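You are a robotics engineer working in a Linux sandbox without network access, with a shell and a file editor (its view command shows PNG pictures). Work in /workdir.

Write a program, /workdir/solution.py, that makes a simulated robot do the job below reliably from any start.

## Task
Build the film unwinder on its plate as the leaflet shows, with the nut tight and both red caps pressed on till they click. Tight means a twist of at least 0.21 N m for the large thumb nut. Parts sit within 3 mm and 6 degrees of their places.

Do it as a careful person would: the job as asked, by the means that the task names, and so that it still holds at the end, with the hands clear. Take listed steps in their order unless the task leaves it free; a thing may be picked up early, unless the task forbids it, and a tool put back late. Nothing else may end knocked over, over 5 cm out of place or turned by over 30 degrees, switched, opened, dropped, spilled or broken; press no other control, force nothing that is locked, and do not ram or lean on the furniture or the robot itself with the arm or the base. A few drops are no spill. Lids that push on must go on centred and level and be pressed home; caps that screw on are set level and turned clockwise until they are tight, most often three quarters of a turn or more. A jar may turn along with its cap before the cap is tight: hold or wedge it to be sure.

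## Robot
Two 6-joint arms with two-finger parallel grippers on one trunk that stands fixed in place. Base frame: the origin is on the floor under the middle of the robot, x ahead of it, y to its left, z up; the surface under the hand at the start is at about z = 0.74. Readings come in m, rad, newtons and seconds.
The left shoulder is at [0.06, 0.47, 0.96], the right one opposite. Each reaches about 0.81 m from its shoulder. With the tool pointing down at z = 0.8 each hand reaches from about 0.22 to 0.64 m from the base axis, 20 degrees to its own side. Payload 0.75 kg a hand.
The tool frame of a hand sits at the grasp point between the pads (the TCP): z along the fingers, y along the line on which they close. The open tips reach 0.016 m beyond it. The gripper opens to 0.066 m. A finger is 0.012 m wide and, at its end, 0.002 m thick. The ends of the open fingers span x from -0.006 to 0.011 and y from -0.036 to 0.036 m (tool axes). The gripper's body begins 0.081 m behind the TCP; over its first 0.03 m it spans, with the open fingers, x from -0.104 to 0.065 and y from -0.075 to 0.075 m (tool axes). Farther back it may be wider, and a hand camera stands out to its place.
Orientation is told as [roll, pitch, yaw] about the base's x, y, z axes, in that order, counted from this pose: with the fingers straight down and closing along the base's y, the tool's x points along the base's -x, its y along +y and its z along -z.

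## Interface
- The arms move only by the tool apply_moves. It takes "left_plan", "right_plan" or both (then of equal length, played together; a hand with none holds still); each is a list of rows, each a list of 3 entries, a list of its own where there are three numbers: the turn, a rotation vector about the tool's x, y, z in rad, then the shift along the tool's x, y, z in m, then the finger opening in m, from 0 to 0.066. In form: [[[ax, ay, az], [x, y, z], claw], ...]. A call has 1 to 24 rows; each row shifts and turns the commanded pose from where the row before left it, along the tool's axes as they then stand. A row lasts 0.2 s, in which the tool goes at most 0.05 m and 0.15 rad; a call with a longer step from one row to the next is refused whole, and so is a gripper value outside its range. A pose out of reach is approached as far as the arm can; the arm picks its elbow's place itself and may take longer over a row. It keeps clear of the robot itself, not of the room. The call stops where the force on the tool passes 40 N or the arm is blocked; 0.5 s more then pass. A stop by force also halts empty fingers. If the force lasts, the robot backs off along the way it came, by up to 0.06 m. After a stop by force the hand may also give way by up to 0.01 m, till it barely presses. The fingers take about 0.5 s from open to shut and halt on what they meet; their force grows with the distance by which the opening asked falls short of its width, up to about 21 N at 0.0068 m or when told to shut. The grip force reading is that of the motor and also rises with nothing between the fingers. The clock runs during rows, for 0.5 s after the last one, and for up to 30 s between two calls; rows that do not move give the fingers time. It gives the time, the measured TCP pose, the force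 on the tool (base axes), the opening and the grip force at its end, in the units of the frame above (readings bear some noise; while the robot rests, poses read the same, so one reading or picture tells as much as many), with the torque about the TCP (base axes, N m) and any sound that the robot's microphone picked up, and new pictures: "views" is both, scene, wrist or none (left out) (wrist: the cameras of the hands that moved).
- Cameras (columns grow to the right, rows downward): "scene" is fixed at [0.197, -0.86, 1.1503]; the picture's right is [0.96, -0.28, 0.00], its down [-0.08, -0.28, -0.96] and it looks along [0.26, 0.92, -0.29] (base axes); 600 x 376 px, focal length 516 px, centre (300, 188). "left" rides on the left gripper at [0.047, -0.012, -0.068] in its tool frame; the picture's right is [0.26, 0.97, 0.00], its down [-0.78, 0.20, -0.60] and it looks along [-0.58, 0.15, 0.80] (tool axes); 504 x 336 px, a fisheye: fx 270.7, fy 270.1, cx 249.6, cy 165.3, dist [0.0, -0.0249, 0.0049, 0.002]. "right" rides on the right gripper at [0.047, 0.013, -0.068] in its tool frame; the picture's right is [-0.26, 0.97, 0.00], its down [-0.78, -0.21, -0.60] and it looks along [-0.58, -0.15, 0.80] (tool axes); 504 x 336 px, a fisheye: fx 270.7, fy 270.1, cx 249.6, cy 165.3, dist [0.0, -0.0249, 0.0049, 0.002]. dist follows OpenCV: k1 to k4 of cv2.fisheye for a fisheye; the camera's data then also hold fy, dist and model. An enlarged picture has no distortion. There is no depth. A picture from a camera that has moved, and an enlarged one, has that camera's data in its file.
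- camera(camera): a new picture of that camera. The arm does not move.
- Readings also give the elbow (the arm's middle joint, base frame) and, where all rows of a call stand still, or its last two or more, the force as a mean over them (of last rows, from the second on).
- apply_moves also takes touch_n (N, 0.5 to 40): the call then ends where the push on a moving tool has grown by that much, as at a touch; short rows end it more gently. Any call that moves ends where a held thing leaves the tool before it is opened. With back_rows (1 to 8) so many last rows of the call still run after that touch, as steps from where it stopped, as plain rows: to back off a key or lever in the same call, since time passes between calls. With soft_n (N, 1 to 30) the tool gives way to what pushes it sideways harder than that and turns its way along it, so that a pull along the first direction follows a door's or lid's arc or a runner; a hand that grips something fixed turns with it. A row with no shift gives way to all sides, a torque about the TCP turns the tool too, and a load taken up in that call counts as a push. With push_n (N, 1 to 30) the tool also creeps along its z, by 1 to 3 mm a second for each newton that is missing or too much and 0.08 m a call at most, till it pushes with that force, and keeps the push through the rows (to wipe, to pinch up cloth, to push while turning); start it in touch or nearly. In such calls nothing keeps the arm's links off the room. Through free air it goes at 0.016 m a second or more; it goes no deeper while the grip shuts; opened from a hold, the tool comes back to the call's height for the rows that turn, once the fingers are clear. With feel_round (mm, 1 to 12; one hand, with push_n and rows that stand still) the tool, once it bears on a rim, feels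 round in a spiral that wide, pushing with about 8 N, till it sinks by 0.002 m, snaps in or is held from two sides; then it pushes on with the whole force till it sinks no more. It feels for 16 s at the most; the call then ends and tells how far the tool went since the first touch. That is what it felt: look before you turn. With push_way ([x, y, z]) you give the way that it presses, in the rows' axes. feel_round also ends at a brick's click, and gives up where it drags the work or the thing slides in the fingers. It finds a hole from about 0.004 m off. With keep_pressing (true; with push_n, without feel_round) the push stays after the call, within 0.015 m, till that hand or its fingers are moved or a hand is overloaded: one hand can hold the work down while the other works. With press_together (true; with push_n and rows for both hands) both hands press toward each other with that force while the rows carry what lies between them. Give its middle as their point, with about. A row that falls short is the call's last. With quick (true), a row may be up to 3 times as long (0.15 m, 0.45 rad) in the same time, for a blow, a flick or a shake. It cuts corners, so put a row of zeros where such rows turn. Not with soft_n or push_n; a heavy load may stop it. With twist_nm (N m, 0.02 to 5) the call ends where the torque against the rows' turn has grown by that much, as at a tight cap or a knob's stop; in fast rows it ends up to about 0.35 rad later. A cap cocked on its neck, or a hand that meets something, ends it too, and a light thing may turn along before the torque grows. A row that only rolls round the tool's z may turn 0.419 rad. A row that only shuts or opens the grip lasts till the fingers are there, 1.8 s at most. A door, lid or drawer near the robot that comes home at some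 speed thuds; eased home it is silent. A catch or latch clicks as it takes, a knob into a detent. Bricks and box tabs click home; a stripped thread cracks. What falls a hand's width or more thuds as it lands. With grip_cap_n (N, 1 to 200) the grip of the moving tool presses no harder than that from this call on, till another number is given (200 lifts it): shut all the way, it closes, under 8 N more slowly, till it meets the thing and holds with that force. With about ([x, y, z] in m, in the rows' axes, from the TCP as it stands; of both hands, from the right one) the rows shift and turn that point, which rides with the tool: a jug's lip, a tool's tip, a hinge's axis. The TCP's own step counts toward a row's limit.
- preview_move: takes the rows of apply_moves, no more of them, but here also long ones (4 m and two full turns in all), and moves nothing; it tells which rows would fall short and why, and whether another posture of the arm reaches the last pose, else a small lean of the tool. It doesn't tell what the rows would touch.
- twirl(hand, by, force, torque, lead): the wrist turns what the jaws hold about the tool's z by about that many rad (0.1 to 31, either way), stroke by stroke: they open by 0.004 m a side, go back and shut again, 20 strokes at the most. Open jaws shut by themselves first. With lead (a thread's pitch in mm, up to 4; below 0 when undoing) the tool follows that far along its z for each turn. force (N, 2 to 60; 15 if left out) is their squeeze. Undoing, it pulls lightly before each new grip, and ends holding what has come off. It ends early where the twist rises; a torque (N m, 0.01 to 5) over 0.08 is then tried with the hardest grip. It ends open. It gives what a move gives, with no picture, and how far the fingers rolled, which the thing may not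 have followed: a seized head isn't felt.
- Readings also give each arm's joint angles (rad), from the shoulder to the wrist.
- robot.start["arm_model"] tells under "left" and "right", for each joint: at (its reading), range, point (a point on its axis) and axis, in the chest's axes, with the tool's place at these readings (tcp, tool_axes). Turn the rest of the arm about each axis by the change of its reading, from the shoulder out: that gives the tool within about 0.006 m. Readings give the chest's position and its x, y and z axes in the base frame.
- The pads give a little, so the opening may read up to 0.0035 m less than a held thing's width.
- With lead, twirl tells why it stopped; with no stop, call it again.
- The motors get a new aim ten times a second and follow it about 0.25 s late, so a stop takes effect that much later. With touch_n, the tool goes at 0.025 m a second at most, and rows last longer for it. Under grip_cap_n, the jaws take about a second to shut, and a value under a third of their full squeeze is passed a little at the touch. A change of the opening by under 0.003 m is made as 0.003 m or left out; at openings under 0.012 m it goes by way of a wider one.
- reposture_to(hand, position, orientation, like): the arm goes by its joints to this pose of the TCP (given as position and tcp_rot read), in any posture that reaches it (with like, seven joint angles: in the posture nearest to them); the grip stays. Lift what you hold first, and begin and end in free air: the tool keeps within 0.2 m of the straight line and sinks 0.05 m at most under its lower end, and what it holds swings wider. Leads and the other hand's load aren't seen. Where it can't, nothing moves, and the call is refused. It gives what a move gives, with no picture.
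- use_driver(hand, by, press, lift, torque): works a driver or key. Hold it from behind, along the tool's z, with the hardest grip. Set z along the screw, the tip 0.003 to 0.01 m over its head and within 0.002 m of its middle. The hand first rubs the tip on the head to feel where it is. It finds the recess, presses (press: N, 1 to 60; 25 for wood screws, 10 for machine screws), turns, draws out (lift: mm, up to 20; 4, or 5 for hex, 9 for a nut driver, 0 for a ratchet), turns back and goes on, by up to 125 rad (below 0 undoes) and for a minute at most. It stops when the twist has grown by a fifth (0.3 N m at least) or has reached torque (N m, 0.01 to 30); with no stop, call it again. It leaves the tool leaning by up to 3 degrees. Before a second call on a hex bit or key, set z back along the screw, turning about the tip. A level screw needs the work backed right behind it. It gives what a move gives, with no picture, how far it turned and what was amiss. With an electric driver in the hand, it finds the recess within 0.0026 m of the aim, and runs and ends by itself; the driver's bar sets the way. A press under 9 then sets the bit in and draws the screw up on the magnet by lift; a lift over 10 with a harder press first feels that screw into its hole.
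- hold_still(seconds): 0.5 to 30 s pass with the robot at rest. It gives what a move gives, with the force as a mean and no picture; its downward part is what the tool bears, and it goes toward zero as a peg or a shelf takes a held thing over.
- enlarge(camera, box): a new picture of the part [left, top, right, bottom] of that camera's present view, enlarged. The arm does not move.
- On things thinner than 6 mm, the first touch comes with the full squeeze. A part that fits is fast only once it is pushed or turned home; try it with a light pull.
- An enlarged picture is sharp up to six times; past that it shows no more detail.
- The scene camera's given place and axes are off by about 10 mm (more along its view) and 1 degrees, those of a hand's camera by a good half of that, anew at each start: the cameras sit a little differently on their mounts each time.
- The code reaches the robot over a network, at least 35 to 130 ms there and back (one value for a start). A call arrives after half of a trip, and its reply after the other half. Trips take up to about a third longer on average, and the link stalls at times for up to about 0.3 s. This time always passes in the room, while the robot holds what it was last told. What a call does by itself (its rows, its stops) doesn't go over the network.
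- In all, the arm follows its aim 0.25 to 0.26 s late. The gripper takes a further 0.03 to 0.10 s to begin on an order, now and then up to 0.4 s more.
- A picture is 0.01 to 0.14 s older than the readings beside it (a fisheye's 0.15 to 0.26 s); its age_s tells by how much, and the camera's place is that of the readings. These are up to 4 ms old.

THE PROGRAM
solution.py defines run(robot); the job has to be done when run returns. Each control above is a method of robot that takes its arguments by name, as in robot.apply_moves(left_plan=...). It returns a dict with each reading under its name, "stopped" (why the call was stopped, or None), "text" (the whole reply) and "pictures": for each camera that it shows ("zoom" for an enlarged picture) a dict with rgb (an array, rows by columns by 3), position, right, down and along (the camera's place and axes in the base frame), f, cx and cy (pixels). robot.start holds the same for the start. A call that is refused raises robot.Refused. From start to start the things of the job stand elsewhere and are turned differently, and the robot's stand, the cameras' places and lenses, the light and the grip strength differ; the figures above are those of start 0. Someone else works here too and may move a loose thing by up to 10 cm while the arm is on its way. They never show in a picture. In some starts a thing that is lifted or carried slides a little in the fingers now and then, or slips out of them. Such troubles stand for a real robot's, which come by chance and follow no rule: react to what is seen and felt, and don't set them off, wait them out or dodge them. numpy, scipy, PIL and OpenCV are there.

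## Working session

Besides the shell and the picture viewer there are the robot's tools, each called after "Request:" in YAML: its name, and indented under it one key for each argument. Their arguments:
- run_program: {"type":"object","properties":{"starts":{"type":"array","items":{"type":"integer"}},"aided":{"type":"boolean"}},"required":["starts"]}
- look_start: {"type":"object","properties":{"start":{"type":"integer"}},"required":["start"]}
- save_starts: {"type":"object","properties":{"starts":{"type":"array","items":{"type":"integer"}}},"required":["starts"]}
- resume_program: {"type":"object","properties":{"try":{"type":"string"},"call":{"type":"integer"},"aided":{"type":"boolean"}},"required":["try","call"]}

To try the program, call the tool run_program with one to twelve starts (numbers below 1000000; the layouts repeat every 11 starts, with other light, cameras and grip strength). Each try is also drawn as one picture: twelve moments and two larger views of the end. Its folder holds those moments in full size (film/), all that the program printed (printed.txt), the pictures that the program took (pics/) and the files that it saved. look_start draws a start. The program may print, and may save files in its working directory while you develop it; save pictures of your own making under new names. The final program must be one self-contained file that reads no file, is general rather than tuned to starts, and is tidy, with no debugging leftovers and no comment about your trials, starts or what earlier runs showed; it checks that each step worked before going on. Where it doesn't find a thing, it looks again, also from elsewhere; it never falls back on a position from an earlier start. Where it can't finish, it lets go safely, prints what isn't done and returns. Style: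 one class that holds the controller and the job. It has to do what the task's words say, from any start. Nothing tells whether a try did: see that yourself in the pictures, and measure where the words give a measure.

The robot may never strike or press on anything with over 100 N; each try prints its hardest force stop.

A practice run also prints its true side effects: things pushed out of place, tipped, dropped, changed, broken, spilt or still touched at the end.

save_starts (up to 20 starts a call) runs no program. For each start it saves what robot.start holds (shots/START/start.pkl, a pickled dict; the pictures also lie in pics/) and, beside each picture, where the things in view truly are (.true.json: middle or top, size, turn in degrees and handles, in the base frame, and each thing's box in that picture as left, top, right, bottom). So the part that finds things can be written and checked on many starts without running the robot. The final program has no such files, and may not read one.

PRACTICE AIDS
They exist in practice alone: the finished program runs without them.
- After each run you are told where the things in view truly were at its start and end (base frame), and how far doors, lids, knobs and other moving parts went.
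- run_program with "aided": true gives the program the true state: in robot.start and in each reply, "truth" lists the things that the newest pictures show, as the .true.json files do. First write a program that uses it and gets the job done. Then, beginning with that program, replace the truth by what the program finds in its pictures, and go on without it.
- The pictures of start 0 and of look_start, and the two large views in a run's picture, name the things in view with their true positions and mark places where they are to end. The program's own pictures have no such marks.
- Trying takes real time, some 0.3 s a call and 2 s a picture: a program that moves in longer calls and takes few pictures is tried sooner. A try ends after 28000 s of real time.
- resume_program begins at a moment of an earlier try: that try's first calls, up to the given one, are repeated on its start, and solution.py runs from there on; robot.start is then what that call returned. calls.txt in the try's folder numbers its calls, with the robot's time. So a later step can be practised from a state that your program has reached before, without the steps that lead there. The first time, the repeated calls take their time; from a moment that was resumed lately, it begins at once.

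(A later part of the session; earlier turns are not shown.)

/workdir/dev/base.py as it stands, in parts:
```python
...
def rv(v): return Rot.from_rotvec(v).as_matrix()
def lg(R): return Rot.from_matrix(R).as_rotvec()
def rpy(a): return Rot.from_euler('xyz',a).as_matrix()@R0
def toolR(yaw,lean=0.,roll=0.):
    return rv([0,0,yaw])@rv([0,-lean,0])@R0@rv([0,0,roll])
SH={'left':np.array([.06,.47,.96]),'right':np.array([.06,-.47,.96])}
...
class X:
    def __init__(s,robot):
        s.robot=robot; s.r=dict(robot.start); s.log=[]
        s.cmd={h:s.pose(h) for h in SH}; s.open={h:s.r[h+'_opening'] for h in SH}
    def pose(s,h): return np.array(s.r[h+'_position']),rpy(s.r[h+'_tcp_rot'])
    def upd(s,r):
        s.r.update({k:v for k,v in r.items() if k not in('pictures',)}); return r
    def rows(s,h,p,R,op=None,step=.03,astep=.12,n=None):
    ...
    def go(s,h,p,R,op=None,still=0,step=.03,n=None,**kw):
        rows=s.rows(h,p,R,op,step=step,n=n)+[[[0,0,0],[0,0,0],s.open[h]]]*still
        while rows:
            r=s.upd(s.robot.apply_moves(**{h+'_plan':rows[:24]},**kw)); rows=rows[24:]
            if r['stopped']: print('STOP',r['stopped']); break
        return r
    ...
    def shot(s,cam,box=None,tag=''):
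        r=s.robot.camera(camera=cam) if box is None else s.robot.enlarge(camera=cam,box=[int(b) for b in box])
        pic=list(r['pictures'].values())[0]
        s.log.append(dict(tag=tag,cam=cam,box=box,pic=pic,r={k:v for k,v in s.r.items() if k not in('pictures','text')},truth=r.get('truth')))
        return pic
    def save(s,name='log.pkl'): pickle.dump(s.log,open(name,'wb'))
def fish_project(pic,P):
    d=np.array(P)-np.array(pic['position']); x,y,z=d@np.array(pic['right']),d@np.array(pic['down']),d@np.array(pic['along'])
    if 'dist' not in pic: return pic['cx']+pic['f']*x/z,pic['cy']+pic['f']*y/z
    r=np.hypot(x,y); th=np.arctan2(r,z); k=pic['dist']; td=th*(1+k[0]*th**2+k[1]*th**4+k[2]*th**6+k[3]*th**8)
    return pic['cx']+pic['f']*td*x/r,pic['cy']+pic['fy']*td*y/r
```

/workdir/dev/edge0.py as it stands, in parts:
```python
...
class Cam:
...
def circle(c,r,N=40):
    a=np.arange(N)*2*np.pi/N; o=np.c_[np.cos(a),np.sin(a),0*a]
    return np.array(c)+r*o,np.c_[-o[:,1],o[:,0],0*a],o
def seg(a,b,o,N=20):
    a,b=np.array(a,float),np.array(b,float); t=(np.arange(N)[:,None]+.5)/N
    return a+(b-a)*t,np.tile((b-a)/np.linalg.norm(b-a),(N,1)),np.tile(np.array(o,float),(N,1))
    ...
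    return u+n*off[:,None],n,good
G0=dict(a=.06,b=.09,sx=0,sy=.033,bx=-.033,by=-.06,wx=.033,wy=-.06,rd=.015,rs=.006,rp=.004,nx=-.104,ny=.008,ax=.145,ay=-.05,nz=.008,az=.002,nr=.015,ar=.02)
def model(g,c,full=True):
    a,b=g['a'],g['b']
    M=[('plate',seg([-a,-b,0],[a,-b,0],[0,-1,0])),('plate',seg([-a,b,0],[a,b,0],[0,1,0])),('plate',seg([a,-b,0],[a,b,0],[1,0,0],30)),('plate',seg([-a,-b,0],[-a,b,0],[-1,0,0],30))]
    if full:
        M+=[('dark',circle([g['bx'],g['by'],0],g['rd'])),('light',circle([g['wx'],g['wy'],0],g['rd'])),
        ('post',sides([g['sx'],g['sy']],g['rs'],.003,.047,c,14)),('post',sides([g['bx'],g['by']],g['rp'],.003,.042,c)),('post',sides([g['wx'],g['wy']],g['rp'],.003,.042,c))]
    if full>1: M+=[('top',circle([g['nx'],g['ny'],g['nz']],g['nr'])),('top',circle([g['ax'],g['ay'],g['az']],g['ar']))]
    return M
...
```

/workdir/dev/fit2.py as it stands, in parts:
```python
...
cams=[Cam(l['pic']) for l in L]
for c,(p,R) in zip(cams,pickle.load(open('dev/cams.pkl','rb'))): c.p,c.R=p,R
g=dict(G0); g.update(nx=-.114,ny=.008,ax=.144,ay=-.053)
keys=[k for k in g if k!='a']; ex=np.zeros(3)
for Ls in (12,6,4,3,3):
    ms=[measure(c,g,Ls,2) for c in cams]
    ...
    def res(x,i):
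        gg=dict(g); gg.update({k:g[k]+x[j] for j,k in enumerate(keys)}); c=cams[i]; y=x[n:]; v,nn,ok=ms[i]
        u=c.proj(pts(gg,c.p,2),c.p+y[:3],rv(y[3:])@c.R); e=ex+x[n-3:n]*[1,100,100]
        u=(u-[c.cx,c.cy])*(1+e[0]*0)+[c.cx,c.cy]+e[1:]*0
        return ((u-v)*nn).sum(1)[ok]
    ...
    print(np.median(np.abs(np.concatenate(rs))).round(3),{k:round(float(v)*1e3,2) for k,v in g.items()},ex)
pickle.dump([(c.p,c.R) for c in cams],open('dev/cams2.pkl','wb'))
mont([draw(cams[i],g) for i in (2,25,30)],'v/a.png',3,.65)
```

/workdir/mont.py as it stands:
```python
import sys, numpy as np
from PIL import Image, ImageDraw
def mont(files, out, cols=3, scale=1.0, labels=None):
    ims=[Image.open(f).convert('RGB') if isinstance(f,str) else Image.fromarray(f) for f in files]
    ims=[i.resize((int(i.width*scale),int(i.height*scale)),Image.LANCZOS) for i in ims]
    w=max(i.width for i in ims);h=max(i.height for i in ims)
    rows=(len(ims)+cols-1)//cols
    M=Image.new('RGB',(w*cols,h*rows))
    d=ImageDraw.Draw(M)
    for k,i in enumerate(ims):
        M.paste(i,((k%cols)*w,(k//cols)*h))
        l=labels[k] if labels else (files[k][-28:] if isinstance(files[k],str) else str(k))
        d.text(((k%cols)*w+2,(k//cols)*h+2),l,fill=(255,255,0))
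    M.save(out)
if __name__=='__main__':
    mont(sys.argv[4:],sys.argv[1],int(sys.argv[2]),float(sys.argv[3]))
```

View /workdir/v/a.png

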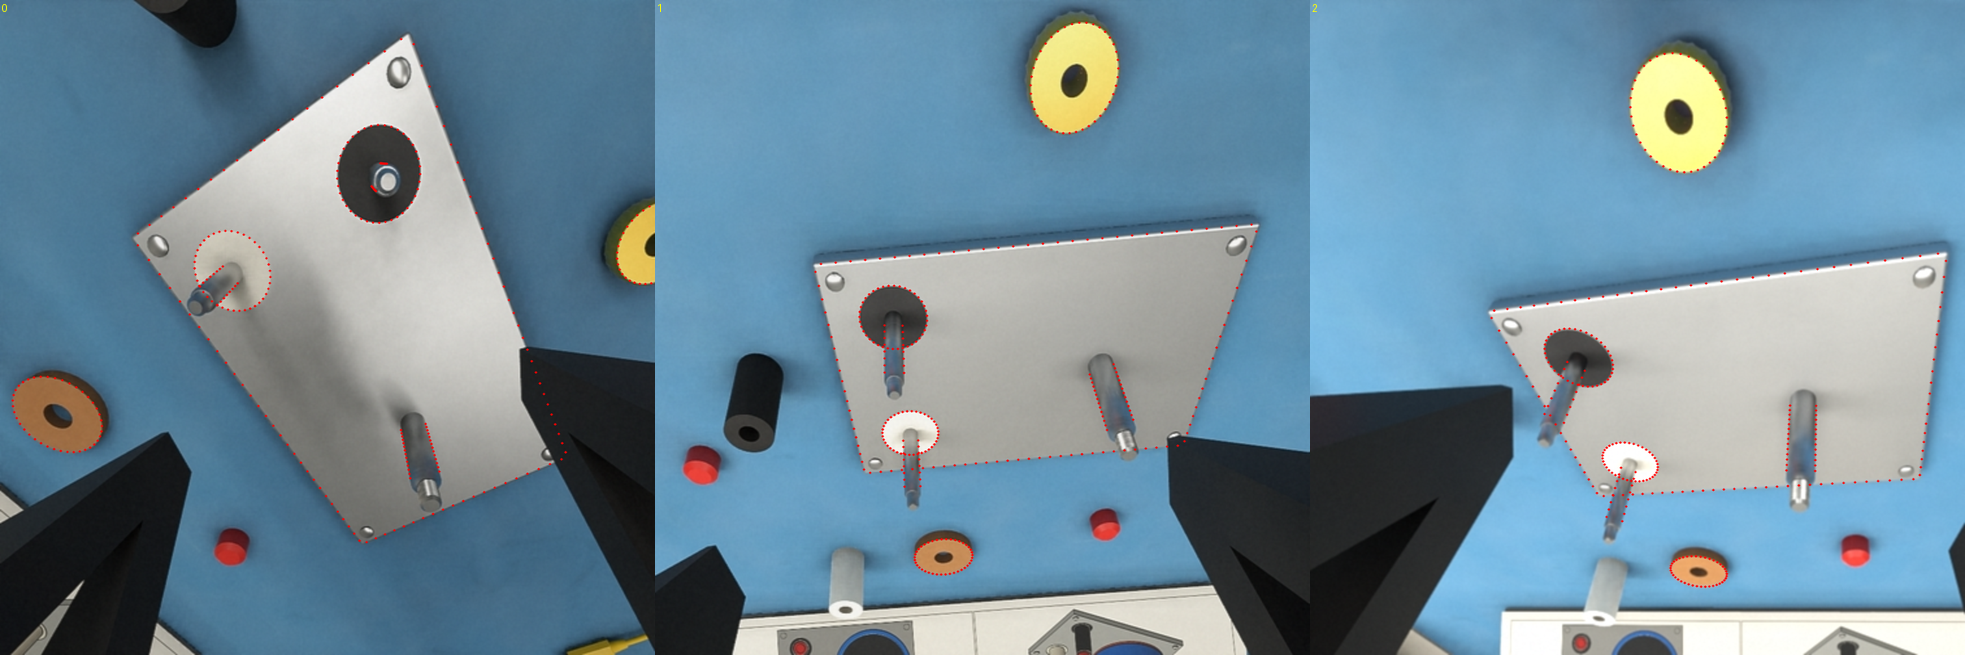

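```bash
cd /workdir && python3 - <<'EOF'
s=open('dev/edge0.py').read()
s=s.replace("""M=[('plate',seg([-a,-b,0],[a,-b,0],[0,-1,0])),('plate',seg([-a,b,0],[a,b,0],[0,1,0])),('plate',seg([a,-b,0],[a,b,0],[1,0,0],30)),('plate',seg([-a,-b,0],[-a,b,0],[-1,0,0],30))]""",
"""z=lambda near:g['zn'] if near else g['zf']
    b2=g['b2'];z0,z1,z2,z3=z(c[1]<-b2),z(c[1]>b),z(c[0]>a),z(c[0]<-a)
    M=[('plate',seg([-a,-b2,z0],[a,-b2,z0],[0,-1,0])),('plate',seg([-a,b,z1],[a,b,z1],[0,1,0])),('plate',seg([a,-b,z2],[a,b,z2],[1,0,0],30)),('plate',seg([-a,-b,z3],[-a,b,z3],[-1,0,0],30))]""")
s=s.replace("G0=dict(a=.06,b=.09,sx=0,sy=.033,bx=-.033,by=-.06,wx=.033,wy=-.06,","G0=dict(a=.059,b=.091,b2=.091,zn=0,zf=0,sx=0,sy=.035,bx=-.033,by=-.062,wx=.033,wy=-.062,")
open('dev/edge0.py','w').write(s)
s=open('dev/fit2.py').read()
s=s.replace("dev/cams.pkl","dev/cams2.pkl").replace("c.p,c.R=p,R","c.p,c.R=p*.985,R").replace("open('dev/cams2.pkl','wb')","open('dev/cams3.pkl','wb')").replace("nx=-.114,ny=.008,ax=.144,ay=-.053","nx=-.1134,ny=.0086,ax=.1447,ay=-.0518,nz=.007,az=0,nr=.0143")
s=s.replace("keys=[k for k in g if k!='a']","keys=[k for k in g if k not in('sx','sy','bx','by','wy')]").replace("e[0]*0","e[0]").replace("e[1:]*0","e[1:]").replace("(12,6,4,3,3)","(4,3,3,3)").replace("mont([draw","#")
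open('dev/fit3.py','w').write(s)
EOF
python3 dev/fit3.py
```

```text
0.083 {'a': 59.14, 'b': 91.05, 'b2': 91.2, 'zn': -1.7, 'zf': -0.56, 'sx': 0.0, 'sy': 35.0, 'bx': -33.0, 'by': -62.0, 'wx': 32.99, 'wy': -62.0, 'rd': 14.96, 'rs': 5.94, 'rp': 3.95, 'nx': -113.53, 'ny': 8.67, 'ax': 144.74, 'ay': -51.85, 'nz': 5.94, 'az': -0.4, 'nr': 14.31, 'ar': 19.97} [0.00455074 0.03009651 0.59012663]
0.088 {'a': 59.15, 'b': 91.1, 'b2': 91.21, 'zn': -1.79, 'zf': -0.6, 'sx': 0.0, 'sy': 35.0, 'bx': -33.0, 'by': -62.0, 'wx': 33.0, 'wy': -62.0, 'rd': 14.96, 'rs': 5.95, 'rp': 3.96, 'nx': -113.58, 'ny': 8.71, 'ax': 144.81, 'ay': -51.88, 'nz': 5.87, 'az': -0.44, 'nr': 14.31, 'ar': 19.97} [0.0050187  0.13383009 0.97215876]
0.084 {'a': 59.14, 'b': 91.07, 'b2': 91.2, 'zn': -1.76, 'zf': -0.54, 'sx': 0.0, 'sy': 35.0, 'bx': -33.0, 'by': -62.0, 'wx': 32.99, 'wy': -62.0, 'rd': 14.95, 'rs': 5.95, 'rp': 3.96, 'nx': -113.58, 'ny': 8.7, 'ax': 144.75, 'ay': -51.86, 'nz': 5.93, 'az': -0.41, 'nr': 14.3, 'ar': 19.94} [0.00530578 0.03018696 0.96848792]
0.088 {'a': 59.15, 'b': 91.08, 'b2': 91.22, 'zn': -1.71, 'zf': -0.59, 'sx': 0.0, 'sy': 35.0, 'bx': -33.0, 'by': -62.0, 'wx': 32.99, 'wy': -62.0, 'rd': 14.96, 'rs': 5.95, 'rp': 3.95, 'nx': -113.58, 'ny': 8.7, 'ax': 144.71, 'ay': -51.86, 'nz': 5.9, 'az': -0.39, 'nr': 14.3, 'ar': 19.93} [0.00612834 0.03650444 1.18708803]
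```

```bash
cd /workdir && sed -i 's/n\]\*\[1,100,100\]/n]*[0,0,0]/g' dev/fit3.py && python3 dev/fit3.py | tail -1 && cat > dev/kin0.py <<'EOF'
from edge0 import *
J6=[0,1,3,4,5,6]
class Arm:
    def __init__(s,m,chest=(0,0,.96)):
        s.at=np.array(m['at'])[J6]; s.pt=np.array(m['point'])[J6]+chest; s.ax=np.array(m['axis'])[J6]; s.ax/=np.linalg.norm(s.ax,axis=1)[:,None]
        s.tcp=np.array(m['tcp'])+chest; s.R=Rot.from_matrix(np.array(m['tool_axes']).T).as_matrix()
    def fk(s,q,jac=False):
        R=np.eye(3);t=np.zeros(3);A=[];P=[]
        for i in range(6):
            A.append(R@s.ax[i]);P.append(R@s.pt[i]+t)
            r=rv(s.ax[i]*(q[i]-s.at[i])); t=t+R@(s.pt[i]-r@s.pt[i]); R=R@r
        p=R@s.tcp+t; Rt=R@s.R
        if jac: A=np.array(A);P=np.array(P); return p,Rt,np.r_[np.cross(A,p-P).T,A.T],A,P
        return p,Rt
    def ik(s,p,R,q):
        q=np.array(q,float)
        for i in range(20):
            p1,R1,J,_,_=s.fk(q,True); q+=np.linalg.solve(J,np.r_[p-p1,lg(R@R1.T)])
        return q
if __name__=='__main__':
    LL=pickle.load(open('runs/004_start0/log.pkl','rb')); st=LL[-1]['r']
    L=[l for l in LL if l['tag']=='cal']; cams=pickle.load(open('dev/cams3.pkl','rb')); C=np.array([.4803,-.105,.748])
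    np.set_printoptions(linewidth=200,suppress=True)
    for l,(pc,Rc) in zip(L,cams):
        h=l['cam']; arm=Arm(st['arm_model'][h]); c=Cam(l['pic']); p=np.array(l['r'][h+'_position']); R=rpy(l['r'][h+'_tcp_rot']); q=np.array(l['r'][h+'_joint angles'])[J6]
        Xp=R.T@(c.p-p); XR=R.T@c.R
        Rt=Rc@XR.T; pt=pc+C-Rt@Xp
        q1=arm.ik(p,R,q); q2=arm.ik(pt,Rt,q); qc=arm.ik(*l['cmd'],q)
        print(h[0],q.round(2),((q1-q)*1e3).round(0),'true',((q2-q1)*1e3).round(0),((pt-p)*1e3).round(1),'cmd',((q1-qc)*1e3).round(0), R[2,2].round(2))
    print(Xp,XR)
EOF
python3 dev/kin0.py
```

```text
0.07 {'a': 59.13, 'b': 91.04, 'b2': 91.2, 'zn': -1.76, 'zf': -0.54, 'sx': 0.0, 'sy': 35.0, 'bx': -33.0, 'by': -62.0, 'wx': 32.98, 'wy': -62.0, 'rd': 14.95, 'rs': 5.95, 'rp': 3.95, 'nx': -113.43, 'ny': 8.64, 'ax': 144.95, 'ay': -51.91, 'nz': 5.93, 'az': -0.51, 'nr': 14.28, 'ar': 20.01} [0. 0. 0.]
r [ 0.68  0.25  1.58  0.    1.12 -0.01] [ 1.  1.  0.  0. -1.  1.] true [  5.  26. -11. -12.  -3.  18.] [ 2.8  2.4 -8.2] cmd [ -5.  21. -10.   3.   3.  -7.] -0.98
r [ 0.69  0.24  1.6   0.    1.11 -0.  ] [ 0.  0. -1.  0. -0. -0.] true [  5.  26. -11. -12.  -4.  19.] [ 2.8  2.5 -8.2] cmd [ 3.  5.  9.  3. -7. -1.] -0.98
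r [ 0.68  0.74  1.02 -0.    1.42 -0.64] [-0. -0.  1. -0. -2. -1.] true [  7.  21.  -9. -13.  -0.  21.] [-0.1  1.4 -8.4] cmd [ -3.  38. -16.   3.   9.  -8.] -1.0
r [ 0.68  0.7   1.06 -0.01  1.4  -0.64] [-1. -1.  2.  1. -2.  0.] true [  7.  21.  -9. -13.  -1.  20.] [ 0.2  1.3 -8.5] cmd [  0.   1.  18.   0. -14.   0.] -1.0
r [ 0.68  0.37  1.46  0.    1.18 -0.01] [ 1.  0.  1. -1.  0. -0.] true [  5.  25. -12. -12.  -2.  19.] [ 2.2  2.1 -8.3] cmd [-5. 27. -4.  4.  5. -9.] -0.99
r [ 0.69  0.35  1.47 -0.    1.17  0.  ] [-0.  0.  2. -0. -1.  0.] true [  5.  25. -11. -12.  -2.  19.] [ 2.2  2.2 -8.4] cmd [ 3.  8.  6. -2. -9.  3.] -0.99
r [ 0.68  0.55  1.41  0.01  1.06 -0.09] [ 0. -1. -1. -0.  1.  1.] true [  5.  28. -21. -13.   5.  19.] [ 1.9  2.2 -8.4] cmd [-4. 11.  4.  1.  3. -1.] -0.99
r [ 0.68  0.55  1.42  0.01  1.05 -0.08] [ 0. -1.  1. -1. -1.  2.] true [  5.  28. -20. -12.   5.  19.] [ 1.9  2.2 -8.5] cmd [-0. 11. 15. -4. -9.  2.] -0.99
r [ 0.68  0.14  1.87  0.01  0.8  -0.01] [ 1.  0.  2. -1. -1. -0.] true [  6.  32. -17. -14.  -2.  21.] [ 3.4  3.6 -8. ] cmd [ -7.  20.  -3.   8.  -1. -13.] -0.94
r [0.69 0.13 1.88 0.   0.79 0.  ] [-0.  0. -0. -0.  1.  0.] true [  6.  31. -17. -14.  -2.  21.] [ 3.2  3.6 -7.9] cmd [ 1. 10.  9.  3. -7.  1.] -0.94
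r [ 0.64  0.58  1.29  0.05  1.21 -0.47] [ 1.  0. -1. -0.  2.  0.] true [  7.  24. -13. -14.   1.  21.] [ 0.7  2.1 -8.7] cmd [ -5.  31.  -9.   6.   6. -10.] -1.0
r [ 0.65  0.55  1.3   0.04  1.21 -0.46] [ 0.  1. -1. -1. -0.  3.] true [  7.  24. -13. -14.   1.  22.] [ 0.9  2.3 -8.5] cmd [-1.  1. -2. -4.  3.  1.] -1.0
r [ 0.69  0.5   1.47  0.    1.03 -0.  ] [ 0. -1.  0.  0. -1.  2.] true [  5.  28. -20. -12.   4.  19.] [ 2.1  2.3 -8.2] cmd [-4. 29. -5.  0.  5. -1.] -0.99
r [ 0.74  0.5   1.38 -0.07  1.13  0.49] [ 0. -1. -0. -0.  2. -1.] true [  1.  28. -20.  -9.   3.  14.] [ 3.3  1.5 -8.1] cmd [-3. -1. -3.  2.  7. -4.] -0.99
r [ 0.7   0.22  1.84 -0.    0.76  0.01] [ 0.  1.  0.  0. -1. -0.] true [  5.  31. -19. -13.   1.  20.] [ 3.2  3.4 -7.8] cmd [ 5. 23. -8. -5.  8.  7.] -0.95
r [ 0.53  0.35  1.41  0.15  1.26 -0.87] [-0. -0.  1.  1.  0. -1.] true [ 11.  17.   1. -14. -10.  23.] [-0.   2.8 -8.7] cmd [  2. -12.  12.   2.  -2.   4.] -0.98
r [ 0.69  0.16  1.83  0.    0.83 -0.01] [-1. -1. -0.  0.  1. -1.] true [  5.  31. -17. -13.  -2.  20.] [ 3.3  3.4 -8.1] cmd [-3. 19. -8.  5.  8. -9.] -0.95
r [ 0.74  0.48  1.22 -0.04  1.39  0.53] [ 0. -2.  2.  1. -1. -0.] true [  1.  23. -10.  -9.  -2.  14.] [ 3.   0.8 -8.2] cmd [ -5. -10.  11.  -1.  -7.  -8.] -1.0
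r [ 0.69  0.46  1.54  0.    0.96 -0.  ] [-1. -0. -1.  0. -1. -0.] true [  6.  30. -20. -13.   3.  20.] [ 2.3  2.8 -8.7] cmd [ 0. 26. -3.  3.  3. -4.] -0.98
r [ 0.56  0.27  1.66  0.16  0.99 -0.6 ] [ 1.  0.  1. -1. -0.  2.] true [ 11.  26. -12. -15.  -3.  25.] [ 1.2  3.6 -8.4] cmd [-1. 19.  1.  2. -2. -6.] -0.97
r [ 0.69  0.17  2.    0.    0.54 -0.01] [ 1.  1.  1. -0. -1. -0.] true [  7.  34. -23. -16.   2.  25.] [ 3.3  4.6 -7.6] cmd [-3. 19. -2.  5.  3. -9.] -0.91
r [ 0.7   0.42  1.56 -0.02  0.94  0.08] [ 0. -1.  2.  0. -2.  1.] true [  5.  30. -21. -12.   4.  18.] [ 2.7  2.7 -8.2] cmd [ -1. -13.   7.  -5.   4.   5.] -0.98
r [ 0.7   0.16  1.74 -0.    0.97  0.01] [-1. -0.  2. -1. -0.  0.] true [  6.  29. -13. -13.  -4.  20.] [ 3.   3.1 -8.1] cmd [ 9. 24. -9. -4.  1. 15.] -0.96
r [ 0.81  0.2   1.66 -0.13  1.05  0.5 ] [ 1. -0. -1. -0.  1. -1.] true [ -1.  27. -12.  -9.  -4.  13.] [ 4.3  1.8 -7.7] cmd [  1. -10.   8.  -2.  -5.   2.] -0.97
r [ 0.7   0.32  1.58 -0.    1.03  0.  ] [-0. -0.  1. -2. -1. -0.] true [  5.  27. -15. -12.  -0.  19.] [ 2.6  2.6 -8.1] cmd [  8. -11.   6.  -5.   3.   6.] -0.98
r [ 0.93  0.15  1.76 -0.28  1.    0.86] [-0.  1. -1.  1. -0. -1.] true [ -5.  27. -13.  -9.  -6.  11.] [ 5.5  1.8 -7.1] cmd [-1. 18.  0. -5. -1.  1.] -0.94
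r [ 0.7   0.12  1.81 -0.    0.92  0.  ] [ 0. -0.  1. -2.  1.  3.] true [  5.  29. -13. -13.  -4.  20.] [ 3.1  3.1 -7.8] cmd [ 5. 13.  0. -5.  3.  9.] -0.96
r [ 0.68  0.67  1.12  0.01  1.32 -0.44] [ 1. -2.  2. -1. -1.  1.] true [  7.  24. -14. -13.   2.  21.] [ 0.6  1.9 -8.4] cmd [ -2.  -6.   8.  -0. -11.   3.] -1.0
l [ 0.96  0.82  0.73 -0.    1.6   0.01] [ 0.  1. -3. -1.  2.  1.] true [ -3.  43. -19.  11. -33.  30.] [  4.6  -7.4 -18.3] cmd [ -3.  -3.  74.  -6. -30.   9.] -1.0
l [ 0.96  0.79  0.7  -0.    1.61  0.  ] [-0. -1.  1.  2. -0. -0.] true [ -3.  42. -19.  11. -34.  31.] [  4.9  -8.2 -17.7] cmd [  1. -33.  50.  -1. -24.   4.] -1.0
l [ 1.12  0.85  0.76 -0.24  1.29  0.7 ] [-0.  1. -1. -1.  3.  0.] true [-18.  52. -49.  22. -16.  15.] [  9.9  -5.2 -15.2] cmd [-10.  -9.  88.   7. -27. -20.] -0.94
l [ 1.12  0.82  0.74 -0.24  1.29  0.7 ] [-0. -2.  2.  0. -1.  1.] true [-18.  51. -48.  25. -16.  14.] [ 10.3  -5.7 -14.4] cmd [ -6. -48.  73.   8. -25. -19.] -0.93
l [ 0.95  0.91  0.78  0.    1.37 -0.02] [ 0.  1. -3. -0.  1.  1.] true [ -3.  63. -63.  11.  -9.  34.] [  5.5  -8.5 -17.1] cmd [ -9.  -3.  58.   5. -14. -20.] -1.0
l [ 0.95  0.86  0.8   0.    1.36 -0.03] [ 0.  0.  0.  1. -0.  1.] true [ -3.  62. -61.  11. -12.  32.] [  6.1  -9.  -16.8] cmd [ -5. -52.  81.   3. -27. -24.] -0.99
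l [ 1.03  0.77  0.79 -0.1   1.36  0.38] [ 1.  1. -2. -1.  3.  0.] true [-11.  55. -51.  17. -15.  23.] [  8.5  -7.9 -15.2] cmd [-12.  -5.  59.   8. -17. -20.] -0.97
l [ 1.04  0.73  0.79 -0.1   1.35  0.37] [-1.  0. -1.  0.  1.  0.] true [-11.  54. -48.  18. -16.  22.] [  8.7  -8.1 -14.9] cmd [ -9. -44.  67.   7. -21. -28.] -0.96
l [ 0.95  0.88  0.77  0.01  1.4  -0.02] [-0. -1. -0. -1. -1.  1.] true [ -2.  60. -57.  11. -13.  33.] [  5.2  -8.8 -17.1] cmd [ -9. -11.  78.   6. -26. -22.] -1.0
l [ 0.95  0.83  0.8   0.    1.39 -0.03] [-1.  1. -4.  0.  2. -0.] true [ -3.  57. -52.  11. -16.  32.] [  5.8  -8.9 -16.6] cmd [ -6. -60. 105.   5. -40. -27.] -0.99
l [ 1.07  0.75  0.78 -0.14  1.4   0.53] [-1.  0.  1. -1. -2.  0.] true [-14.  45. -30.  19. -26.  21.] [  8.6  -6.3 -16. ] cmd [ -9. -12.  81.   7. -27. -20.] -0.97
l [ 1.08  0.71  0.8  -0.14  1.39  0.53] [-1. -1.  1. -1. -2. -1.] true [-15.  45. -30.  20. -25.  20.] [  9.   -6.7 -15.3] cmd [ -6. -59. 100.   8. -41. -21.] -0.96
l [ 0.95  0.83  0.73  0.    1.52 -0.02] [ 1.  1. -3. -1.  1. -0.] true [ -3.  50. -36.  11. -25.  32.] [  5.   -8.4 -17.5] cmd [ -5. -37.  59.   4. -17. -20.] -1.0
l [ 0.91  0.65  1.07  0.08  1.06 -0.2 ] [ 0. -0.  0.  1.  2.  0.] true [  1.  61. -65.   7.  -8.  40.] [  7.4 -12.4 -12.2] cmd [ -5.  10.  31.  11.  -4. -27.] -0.93
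l [ 0.95  0.78  0.78  0.    1.58 -0.03] [ 1. -1.  3.  0. -2. -1.] true [ -2.  42. -17.  11. -35.  31.] [  4.5  -8.  -18.1] cmd [ -9. -52.  81.   3. -30. -26.] -1.0
l [ 1.15  0.65  0.99 -0.25  1.22  0.68] [-0. -1.  3. -0. -2.  1.] true [-19.  44. -32.  23. -26.  16.] [ 10.1  -6.6 -14.4] cmd [ -6.  -7.  59.   8. -22. -14.] -0.93
[ 0.0472023  -0.01336304 -0.06895196] [[ 0.25644713 -0.77562501 -0.57675013]
 [ 0.96655825  0.20569557  0.15314857]
 [-0.00015091 -0.59673711  0.80243679]]
```

```bash
cd /workdir && cat > dev/kin1.py <<'EOF'
from kin0 import *
LL=pickle.load(open('runs/004_start0/log.pkl','rb')); st=LL[-1]['r']
L=[l for l in LL if l['tag']=='cal']; cams=pickle.load(open('dev/cams3.pkl','rb')); C=np.array([.4803,-.105,.748])
np.set_printoptions(linewidth=200,suppress=True)
for h in ('right','left'):
    arm=Arm(st['arm_model'][h]); D=[]
    for l,(pc,Rc) in zip(L,cams):
        if l['cam']!=h: continue
        c=Cam(l['pic']); p=np.array(l['r'][h+'_position']); R=rpy(l['r'][h+'_tcp_rot']); q=np.array(l['r'][h+'_joint angles'])[J6]
        _,_,J,A,P=arm.fk(q,True)
        W=P[4]; g=[(P[1]+P[2])/2,(P[2]+W)/2,W+.1*R[:,2]]; m=[.8,.9,1.1]
        tau=np.array([sum(mm*np.cross(gg-P[j],[0,0,-9.81])@A[j] for k,(gg,mm) in enumerate(zip(g,m)) if j<=[1,3,5][k]) for j in range(6)])
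        D.append((c.p,c.R,p,R,J,tau,pc+C,Rc))
    def res(x,mode):
        out=[]
        for cp,cR,p,R,J,tau,pt,Rt in D:
            dq=x[:6]+np.r_[0,x[12]*tau[1],x[13]*tau[2],x[14]*tau[3],x[14]*tau[4],0]*mode
            d=J@dq; p2=p+d[:3]; dR=rv(d[3:]); R2=dR@R
            cp2=p2+dR@(cp-p)+R2@x[6:9]; cR2=rv(R2@x[9:12])@dR@cR
            e=lg(Rt@cR2.T)
            # error of the point 0.1 m ahead of the camera
            out.append(np.r_[((pt+Rt[:,2]*.1)-(cp2+cR2[:,2]*.1))*1e3,e*1e2])
        return np.array(out)
    for mode in (0,1):
        s=least_squares(lambda x:np.r_[res(x,mode).ravel(),x[:6]/.03*.2,x[6:9]/.005*.2,x[9:12]/.01*.2,x[12:]/.02*.2],np.zeros(15),x_scale=.01)
        print(h,mode,(s.x*1e3).round(1),res(s.x,mode).std(0).round(2))
    print(res(s.x,1).round(1)[:16].T)
EOF
python3 dev/kin1.py
```

```text
right 0 [  3.4   2.9  -4.5 -12.    6.1  16.3  -2.5   0.9   8.2  -0.3   7.1   0.7   0.    0.    0. ] [0.15 0.13 0.23 0.1  0.08 0.03]
right 1 [  3.5  10.4  -8.1 -12.8   7.9  16.4  -2.4   1.    7.4  -0.8   4.2   1.2  -0.5   0.3   1.5] [0.12 0.12 0.12 0.07 0.08 0.04]
[[ 0.1  0.   0.2  0.3 -0.  -0.3  0.1 -0.   0.1 -0.1  0.1  0.1 -0.1  0.  -0.  -0.2]
 [-0.1  0.   0.1 -0.1  0.  -0.  -0.1 -0.1  0.1  0.1 -0.1  0.  -0.   0.2 -0.2 -0.1]
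 [ 0.   0.   0.1  0.   0.1 -0.   0.1 -0.  -0.1 -0.  -0.2  0.1  0.1  0.   0.1 -0.1]
 [ 0.1  0.   0.   0.   0.   0.  -0.1 -0.1  0.  -0.  -0.   0.  -0.1 -0.1  0.   0.2]
 [-0.  -0.1  0.2  0.1 -0.  -0.   0.1  0.1 -0.1 -0.1  0.1  0.1  0.1  0.1 -0.  -0.1]
 [ 0.   0.   0.1  0.1  0.   0.  -0.   0.  -0.1 -0.   0.  -0.   0.   0.  -0.1 -0. ]]
left 0 [ -0.5  -8.   14.8  18.8 -24.   31.2  -6.8   2.5  17.9  -6.9   6.6  -2.1   0.    0.    0. ] [0.16 0.22 0.3  0.1  0.04 0.04]
left 1 [ -1.2 -16.4  36.3  20.6 -24.8  30.4  -6.9   2.4  17.4  -8.4   5.6  -2.    0.8  -4.4   0.7] [0.15 0.21 0.15 0.13 0.03 0.06]
[[-0.1 -0.2 -0.  -0.1  0.1  0.4  0.  -0.  -0.3  0.1 -0.   0.1 -0.1  0.1 -0.1  0.2]
 [-0.2 -0.   0.2  0.5  0.   0.1 -0.2  0.1 -0.1  0.3 -0.   0.1  0.1  0.1 -0.3 -0.3]
 [-0.1 -0.1 -0.2 -0.   0.2 -0.1  0.2  0.   0.1  0.1 -0.2 -0.  -0.1  0.4 -0.1 -0.2]
 [ 0.1  0.1 -0.2 -0.2  0.1  0.1 -0.1 -0.   0.1  0.1 -0.1 -0.1  0.1  0.3  0.1 -0.1]
 [-0.  -0.1 -0.1 -0.  -0.  -0.  -0.  -0.  -0.1 -0.1 -0.   0.  -0.1 -0.  -0.  -0. ]
 [ 0.   0.  -0.  -0.1  0.1  0.  -0.  -0.1  0.  -0.   0.  -0.   0.  -0.1  0.  -0.1]]
```

```bash
cd /workdir && sed -i "s/s.open={h:s.r\[h+'_opening'\] for h in SH}/s.open={h:.066 for h in SH}/" dev/base.py && python3 - <<'EOF'
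s=open('dev/kin0.py').read()
open('dev/arm0.py','w').write(s[s.index('J6='):s.index("if __name__")])
EOF
cat > dev/e3.py <<'EOF'
def run(robot):
    x=X(robot); rec=[]
    arms={h:Arm(robot.start['arm_model'][h]) for h in SH}
    x.go('left',[.3,.3,1.0],toolR(0)); x.go('right',[.3,-.3,1.0],toolR(0))
    for dist,lean in((.5,0),(.64,.35)):
        Q={}
        for h,s in(('left',1),('right',-1)):
            az=-s*.55; P=SH[h]+[dist*np.cos(az),dist*np.sin(az),-.06]; R=toolR(az,lean)
            x.go(h,P,R); Q[h]=arms[h].ik(P,R,np.array(x.r[h+'_joint angles'])[J6])
        A=np.array([-.025,.05,-.05,.03,-.04,.04])
        ts=np.r_[np.linspace(0,1,11),np.linspace(1,-1,41),-1,-1,-1,np.linspace(-1,1,11),np.linspace(1,0,11),0,0,0]
        for t in ts:
            plan={h+'_plan':x.rows(h,*arms[h].fk(Q[h]+A*t),n=1) for h in SH}
            x.upd(robot.apply_moves(**plan))
            rec.append({h:dict(qc=Q[h]+A*t,q=arms[h].ik(*x.pose(h),Q[h]),F=np.r_[x.r[h+'_wrist_force'],x.r[h+'_moment']],t=x.r['clock']) for h in SH})
    pickle.dump((rec,robot.start['arm_model']),open('rec.pkl','wb'))
    x.go('left',[.3,.3,1.0],toolR(0))
    x.go('right',[.42,-.2,.9],toolR(-.28),still=2)
    sc=robot.start['pictures']['scene']; u,v=fish_project(sc,[.42,-.2,.98])
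    x.shot('scene',np.clip([u-110,v-90,u+110,v+90],0,[600,376,600,376]))
    for op in(.066,.045,.025,.0):
        x.go('right',*x.cmd['right'],op=op,still=3); x.shot('right',[110,60,400,290],'fing'); print(x.r['right_opening'],x.r['right_grip_force'])
    x.go('right',[.42,-.2,.9],toolR(1.29),op=.03,still=2)
    x.shot('scene',np.clip([u-110,v-90,u+110,v+90],0,[600,376,600,376]))
    x.save()
EOF
cat dev/base.py dev/arm0.py dev/e3.py > solution.py
```

```text
(no output)
```

Request:
run_program:
  starts: [0,11]

```text
start 0: the program ran to its end; ended at 158 s after 179 calls; force stops 0; side effects: none; picture: runs/005_start0/film.png
truly, at the start (base frame, m): brake washer middle [0.625, -0.157, 0.744], turned 161.0 degrees; roll hub middle [0.28, -0.224, 0.756], turned -105.0 degrees; guard film roll middle [0.322, 0.089, 0.755], turned -88.0 degrees; clamp disc middle [0.248, -0.064, 0.747], turned -46.0 degrees; black guide roller middle [0.474, -0.236, 0.762], turned -136.0 degrees; white guide roller middle [0.625, -0.223, 0.762], turned -103.0 degrees; large thumb nut middle [0.367, -0.096, 0.747], turned 87.0 degrees; red end cap middle [0.524, -0.284, 0.747], turned -118.0 degrees; red end cap middle [0.606, -0.048, 0.747], turned -147.0 degrees; yellow lead middle [0.326, 0.179, 0.743]; yellow plug middle [0.451, 0.157, 0.746], turned 90.0 degrees; yellow plug middle [0.451, 0.201, 0.746], turned 90.0 degrees; blue lead middle [0.326, 0.267, 0.743]; red tape gun middle [0.409, -0.421, 0.769], turned 10.0 degrees; blue plug middle [0.451, 0.245, 0.746], turned 90.0 degrees; blue plug middle [0.451, 0.289, 0.746], turned 90.0 degrees
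truly, at the end (base frame, m): brake washer middle [0.625, -0.157, 0.744], turned 161.0 degrees; roll hub middle [0.28, -0.224, 0.756], turned -105.0 degrees; guard film roll middle [0.322, 0.089, 0.755], turned -88.0 degrees; clamp disc middle [0.248, -0.064, 0.747], turned -46.0 degrees; black guide roller middle [0.474, -0.236, 0.762], turned -136.0 degrees; white guide roller middle [0.625, -0.223, 0.762], turned -103.0 degrees; large thumb nut middle [0.367, -0.096, 0.747], turned 87.0 degrees; red end cap middle [0.524, -0.284, 0.747], turned -118.0 degrees; red end cap middle [0.606, -0.048, 0.747], turned -147.0 degrees; red tape gun middle [0.409, -0.421, 0.769], turned 10.0 degrees; blue lead middle [0.326, 0.267, 0.743]; red lead middle [0.326, 0.355, 0.743]; yellow lead middle [0.326, 0.179, 0.743]; blue plug middle [0.451, 0.289, 0.746], turned 90.0 degrees; red plug middle [0.451, 0.333, 0.746], turned 90.0 degrees; blue plug middle [0.451, 0.245, 0.746], turned 90.0 degrees
0.066 0.0
0.0449 0.1
0.0252 0.1
0.0 16.8

start 11: the program ran to its end; ended at 156 s after 179 calls; force stops 0; side effects: none; picture: runs/005_start11/film.png
truly, at the start (base frame, m): brake washer middle [0.625, -0.157, 0.744], turned 161.0 degrees; roll hub middle [0.28, -0.224, 0.756], turned -105.0 degrees; guard film roll middle [0.322, 0.089, 0.755], turned -88.0 degrees; clamp disc middle [0.248, -0.064, 0.747], turned -46.0 degrees; black guide roller middle [0.474, -0.236, 0.762], turned -136.0 degrees; white guide roller middle [0.625, -0.224, 0.762], turned -103.0 degrees; large thumb nut middle [0.367, -0.096, 0.747], turned 87.0 degrees; red end cap middle [0.524, -0.284, 0.747], turned -118.0 degrees; red end cap middle [0.606, -0.048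, 0.747], turned -148.0 degrees; yellow lead middle [0.326, 0.179, 0.743]; yellow plug middle [0.451, 0.157, 0.746], turned 90.0 degrees; yellow plug middle [0.451, 0.201, 0.746], turned 90.0 degrees; blue lead middle [0.326, 0.267, 0.743]; blue plug middle [0.451, 0.245, 0.746], turned 90.0 degrees; red tape gun middle [0.409, -0.421, 0.769], turned 10.0 degrees; blue plug middle [0.451, 0.289, 0.746], turned 90.0 degrees
truly, at the end (base frame, m): brake washer middle [0.625, -0.157, 0.744], turned 161.0 degrees; roll hub middle [0.28, -0.224, 0.756], turned -105.0 degrees; guard film roll middle [0.322, 0.089, 0.755], turned -88.0 degrees; clamp disc middle [0.248, -0.064, 0.747], turned -46.0 degrees; black guide roller middle [0.474, -0.236, 0.762], turned -136.0 degrees; white guide roller middle [0.625, -0.224, 0.762], turned -103.0 degrees; large thumb nut middle [0.367, -0.096, 0.747], turned 87.0 degrees; red end cap middle [0.524, -0.284, 0.747], turned -118.0 degrees; red end cap middle [0.606, -0.048, 0.747], turned -148.0 degrees; red tape gun middle [0.409, -0.421, 0.769], turned 10.0 degrees; blue lead middle [0.326, 0.267, 0.743]; red lead middle [0.326, 0.355, 0.743]; yellow lead middle [0.326, 0.179, 0.743]; blue plug middle [0.451, 0.289, 0.746], turned 90.0 degrees; red plug middle [0.451, 0.333, 0.746], turned 90.0 degrees; blue plug middle [0.451, 0.245, 0.746], turned 90.0 degrees
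0.0661 0.1
0.045 0.1
0.025 0.1
0.0 26.3
```

```bash
cd /workdir; python3 -c "import matplotlib; print(matplotlib.__version__)"; python3 mont.py v/a.png 3 1 runs/005_start0/pics/*zoom.png
```

```text
Traceback (most recent call last):
  File "<string>", line 1, in <module>
    import matplotlib; print(matplotlib.__version__)
    ^^^^^^^^^^^^^^^^^
ModuleNotFoundError: No module named 'matplotlib'
```

View /workdir/v/a.png

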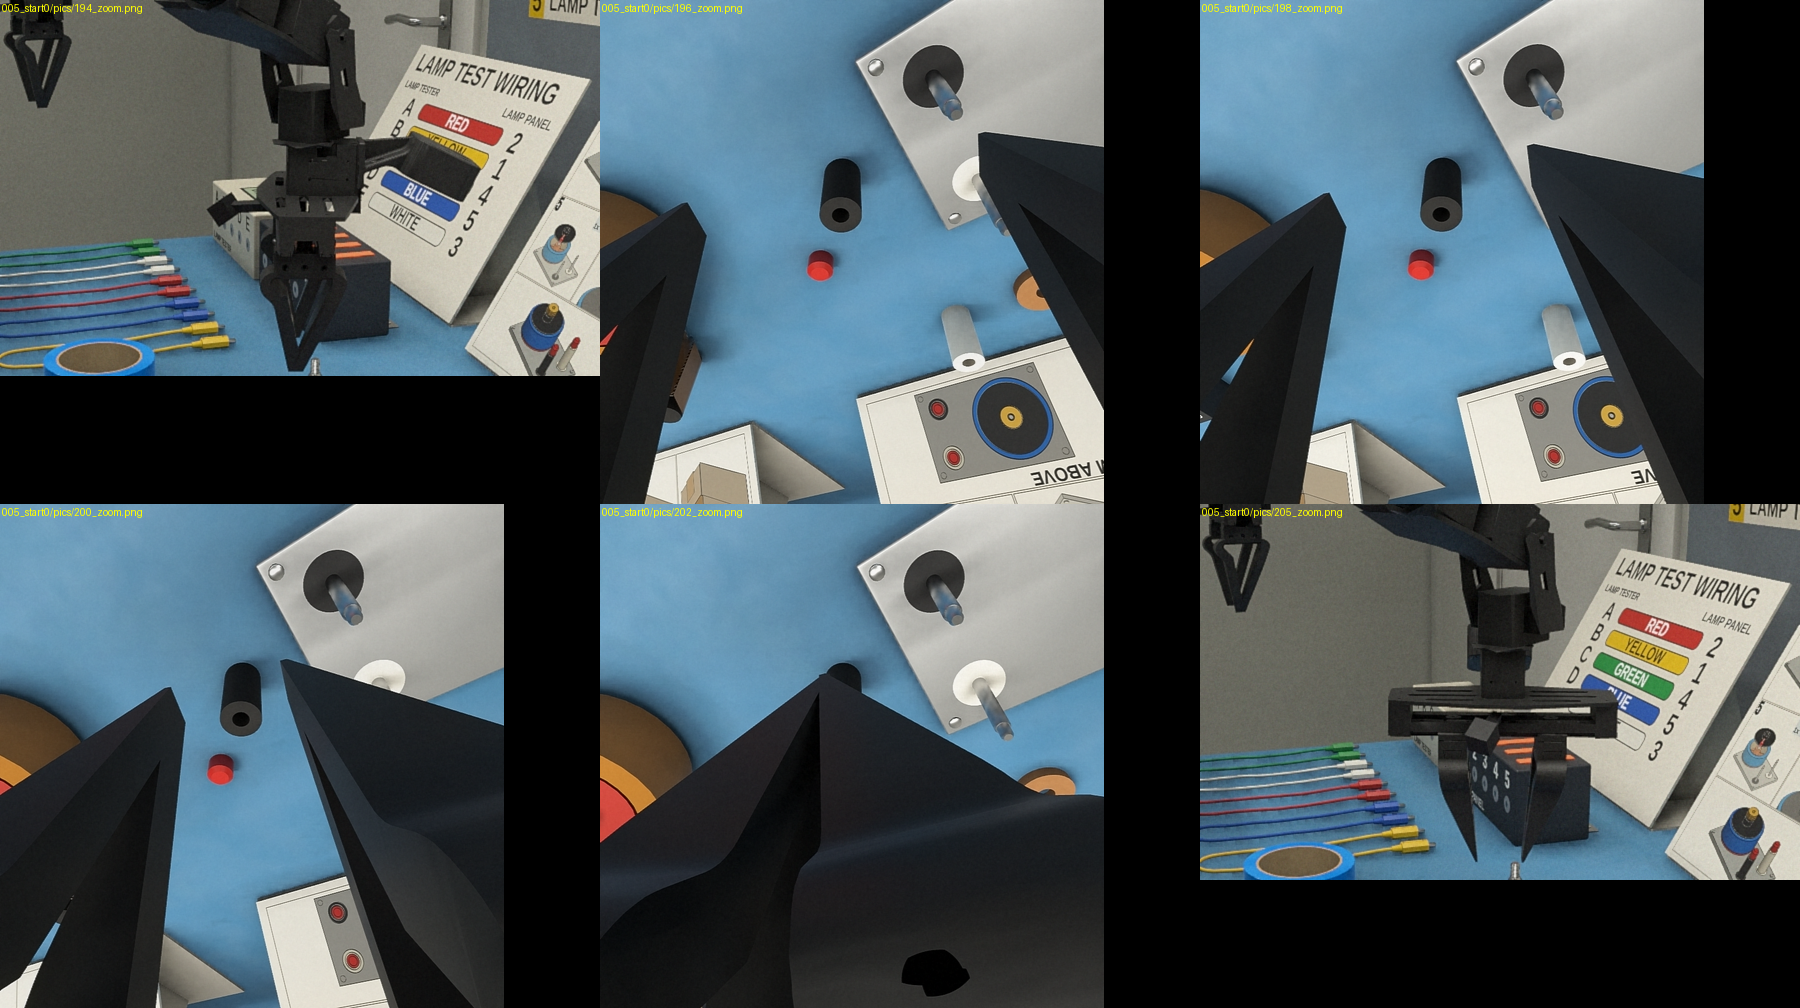

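```bash
cd /workdir && cat > dev/plot.py <<'EOF'
import numpy as np, cv2
COL=[(200,0,0),(0,130,0),(0,0,220),(200,130,0),(150,0,150),(0,150,150),(90,90,90)]
def panel(series,title='',w=300,h=220):
    im=np.full((h,w,3),255,np.uint8)
    X=np.concatenate([np.asarray(s[0],float) for s in series]);Y=np.concatenate([np.asarray(s[1],float) for s in series])
    x0,x1,y0,y1=X.min(),X.max()+1e-9,Y.min(),Y.max()+1e-9
    f=lambda x,y:np.int32(np.c_[8+(np.asarray(x)-x0)/(x1-x0)*(w-16),h-8-(np.asarray(y)-y0)/(y1-y0)*(h-36)])
    if y0<0<y1: cv2.polylines(im,[f([x0,x1],[0,0])],False,(190,190,190))
    for k,s in enumerate(series):
        p=f(*s); cv2.polylines(im,[p],False,COL[k%7],1,cv2.LINE_AA)
        for q in p: cv2.circle(im,tuple(q),1,COL[k%7],-1)
    cv2.putText(im,title,(3,11),0,.38,(0,0,0)); cv2.putText(im,'x %.4g..%.4g y %.3g..%.3g'%(x0,x1,y0,y1),(3,24),0,.38,(0,0,0))
    cv2.rectangle(im,(0,0),(w-1,h-1),(0,0,0)); return im
def grid(ps,cols,out):
    while len(ps)%cols: ps.append(ps[0]*0)
    cv2.imwrite(out,np.vstack([np.hstack(ps[i:i+cols]) for i in range(0,len(ps),cols)])[...,::-1])
EOF
cat > dev/h1.py <<'EOF'
from kin0 import *
from plot import *
ps=[]
for run in('005_start0','005_start11'):
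    rec,am=pickle.load(open(f'runs/{run}/rec.pkl','rb')); n=len(rec)//2
    for h in SH:
        arm=Arm(am[h]); qc=np.array([r[h]['qc'] for r in rec]); q=np.array([r[h]['q'] for r in rec])
        tau=np.array([arm.fk(r[h]['q'],True)[2].T@r[h]['F'] for r in rec])
        print(run,h,[np.polyfit((q-qc)[:,j],tau[:,j],1).round(2) for j in range(6)])
        for j in range(6): ps.append(panel([((qc[s,j]-qc[s,j].mean())*1e3,(q-qc)[s,j]*1e3) for s in(slice(0,n),slice(n,None))],f'{run} {h} j{j}'))
grid(ps,6,'v/a.png')
EOF
python3 dev/h1.py
```

```text
005_start0 left [array([43.13,  0.23]), array([-33.37,   0.76]), array([185.55,  -0.58]), array([-0.3 ,  0.01]), array([307.57,  -0.35]), array([4.06, 0.04])]
005_start0 right [array([52.14,  0.2 ]), array([-8.58,  0.3 ]), array([26.18, -0.86]), array([ 0.19, -0.02]), array([ 2.438e+02, -2.400e-01]), array([4.36, 0.03])]
005_start11 left [array([49.54,  0.21]), array([-29.75,   0.53]), array([178.12,  -1.22]), array([-4.65,  0.05]), array([ 3.1738e+02, -6.0000e-02]), array([4.48, 0.04])]
005_start11 right [array([49.21,  0.26]), array([-7.68,  0.4 ]), array([65.54, -0.53]), array([-6.06,  0.01]), array([274.36,  -0.72]), array([3.45, 0.02])]
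```

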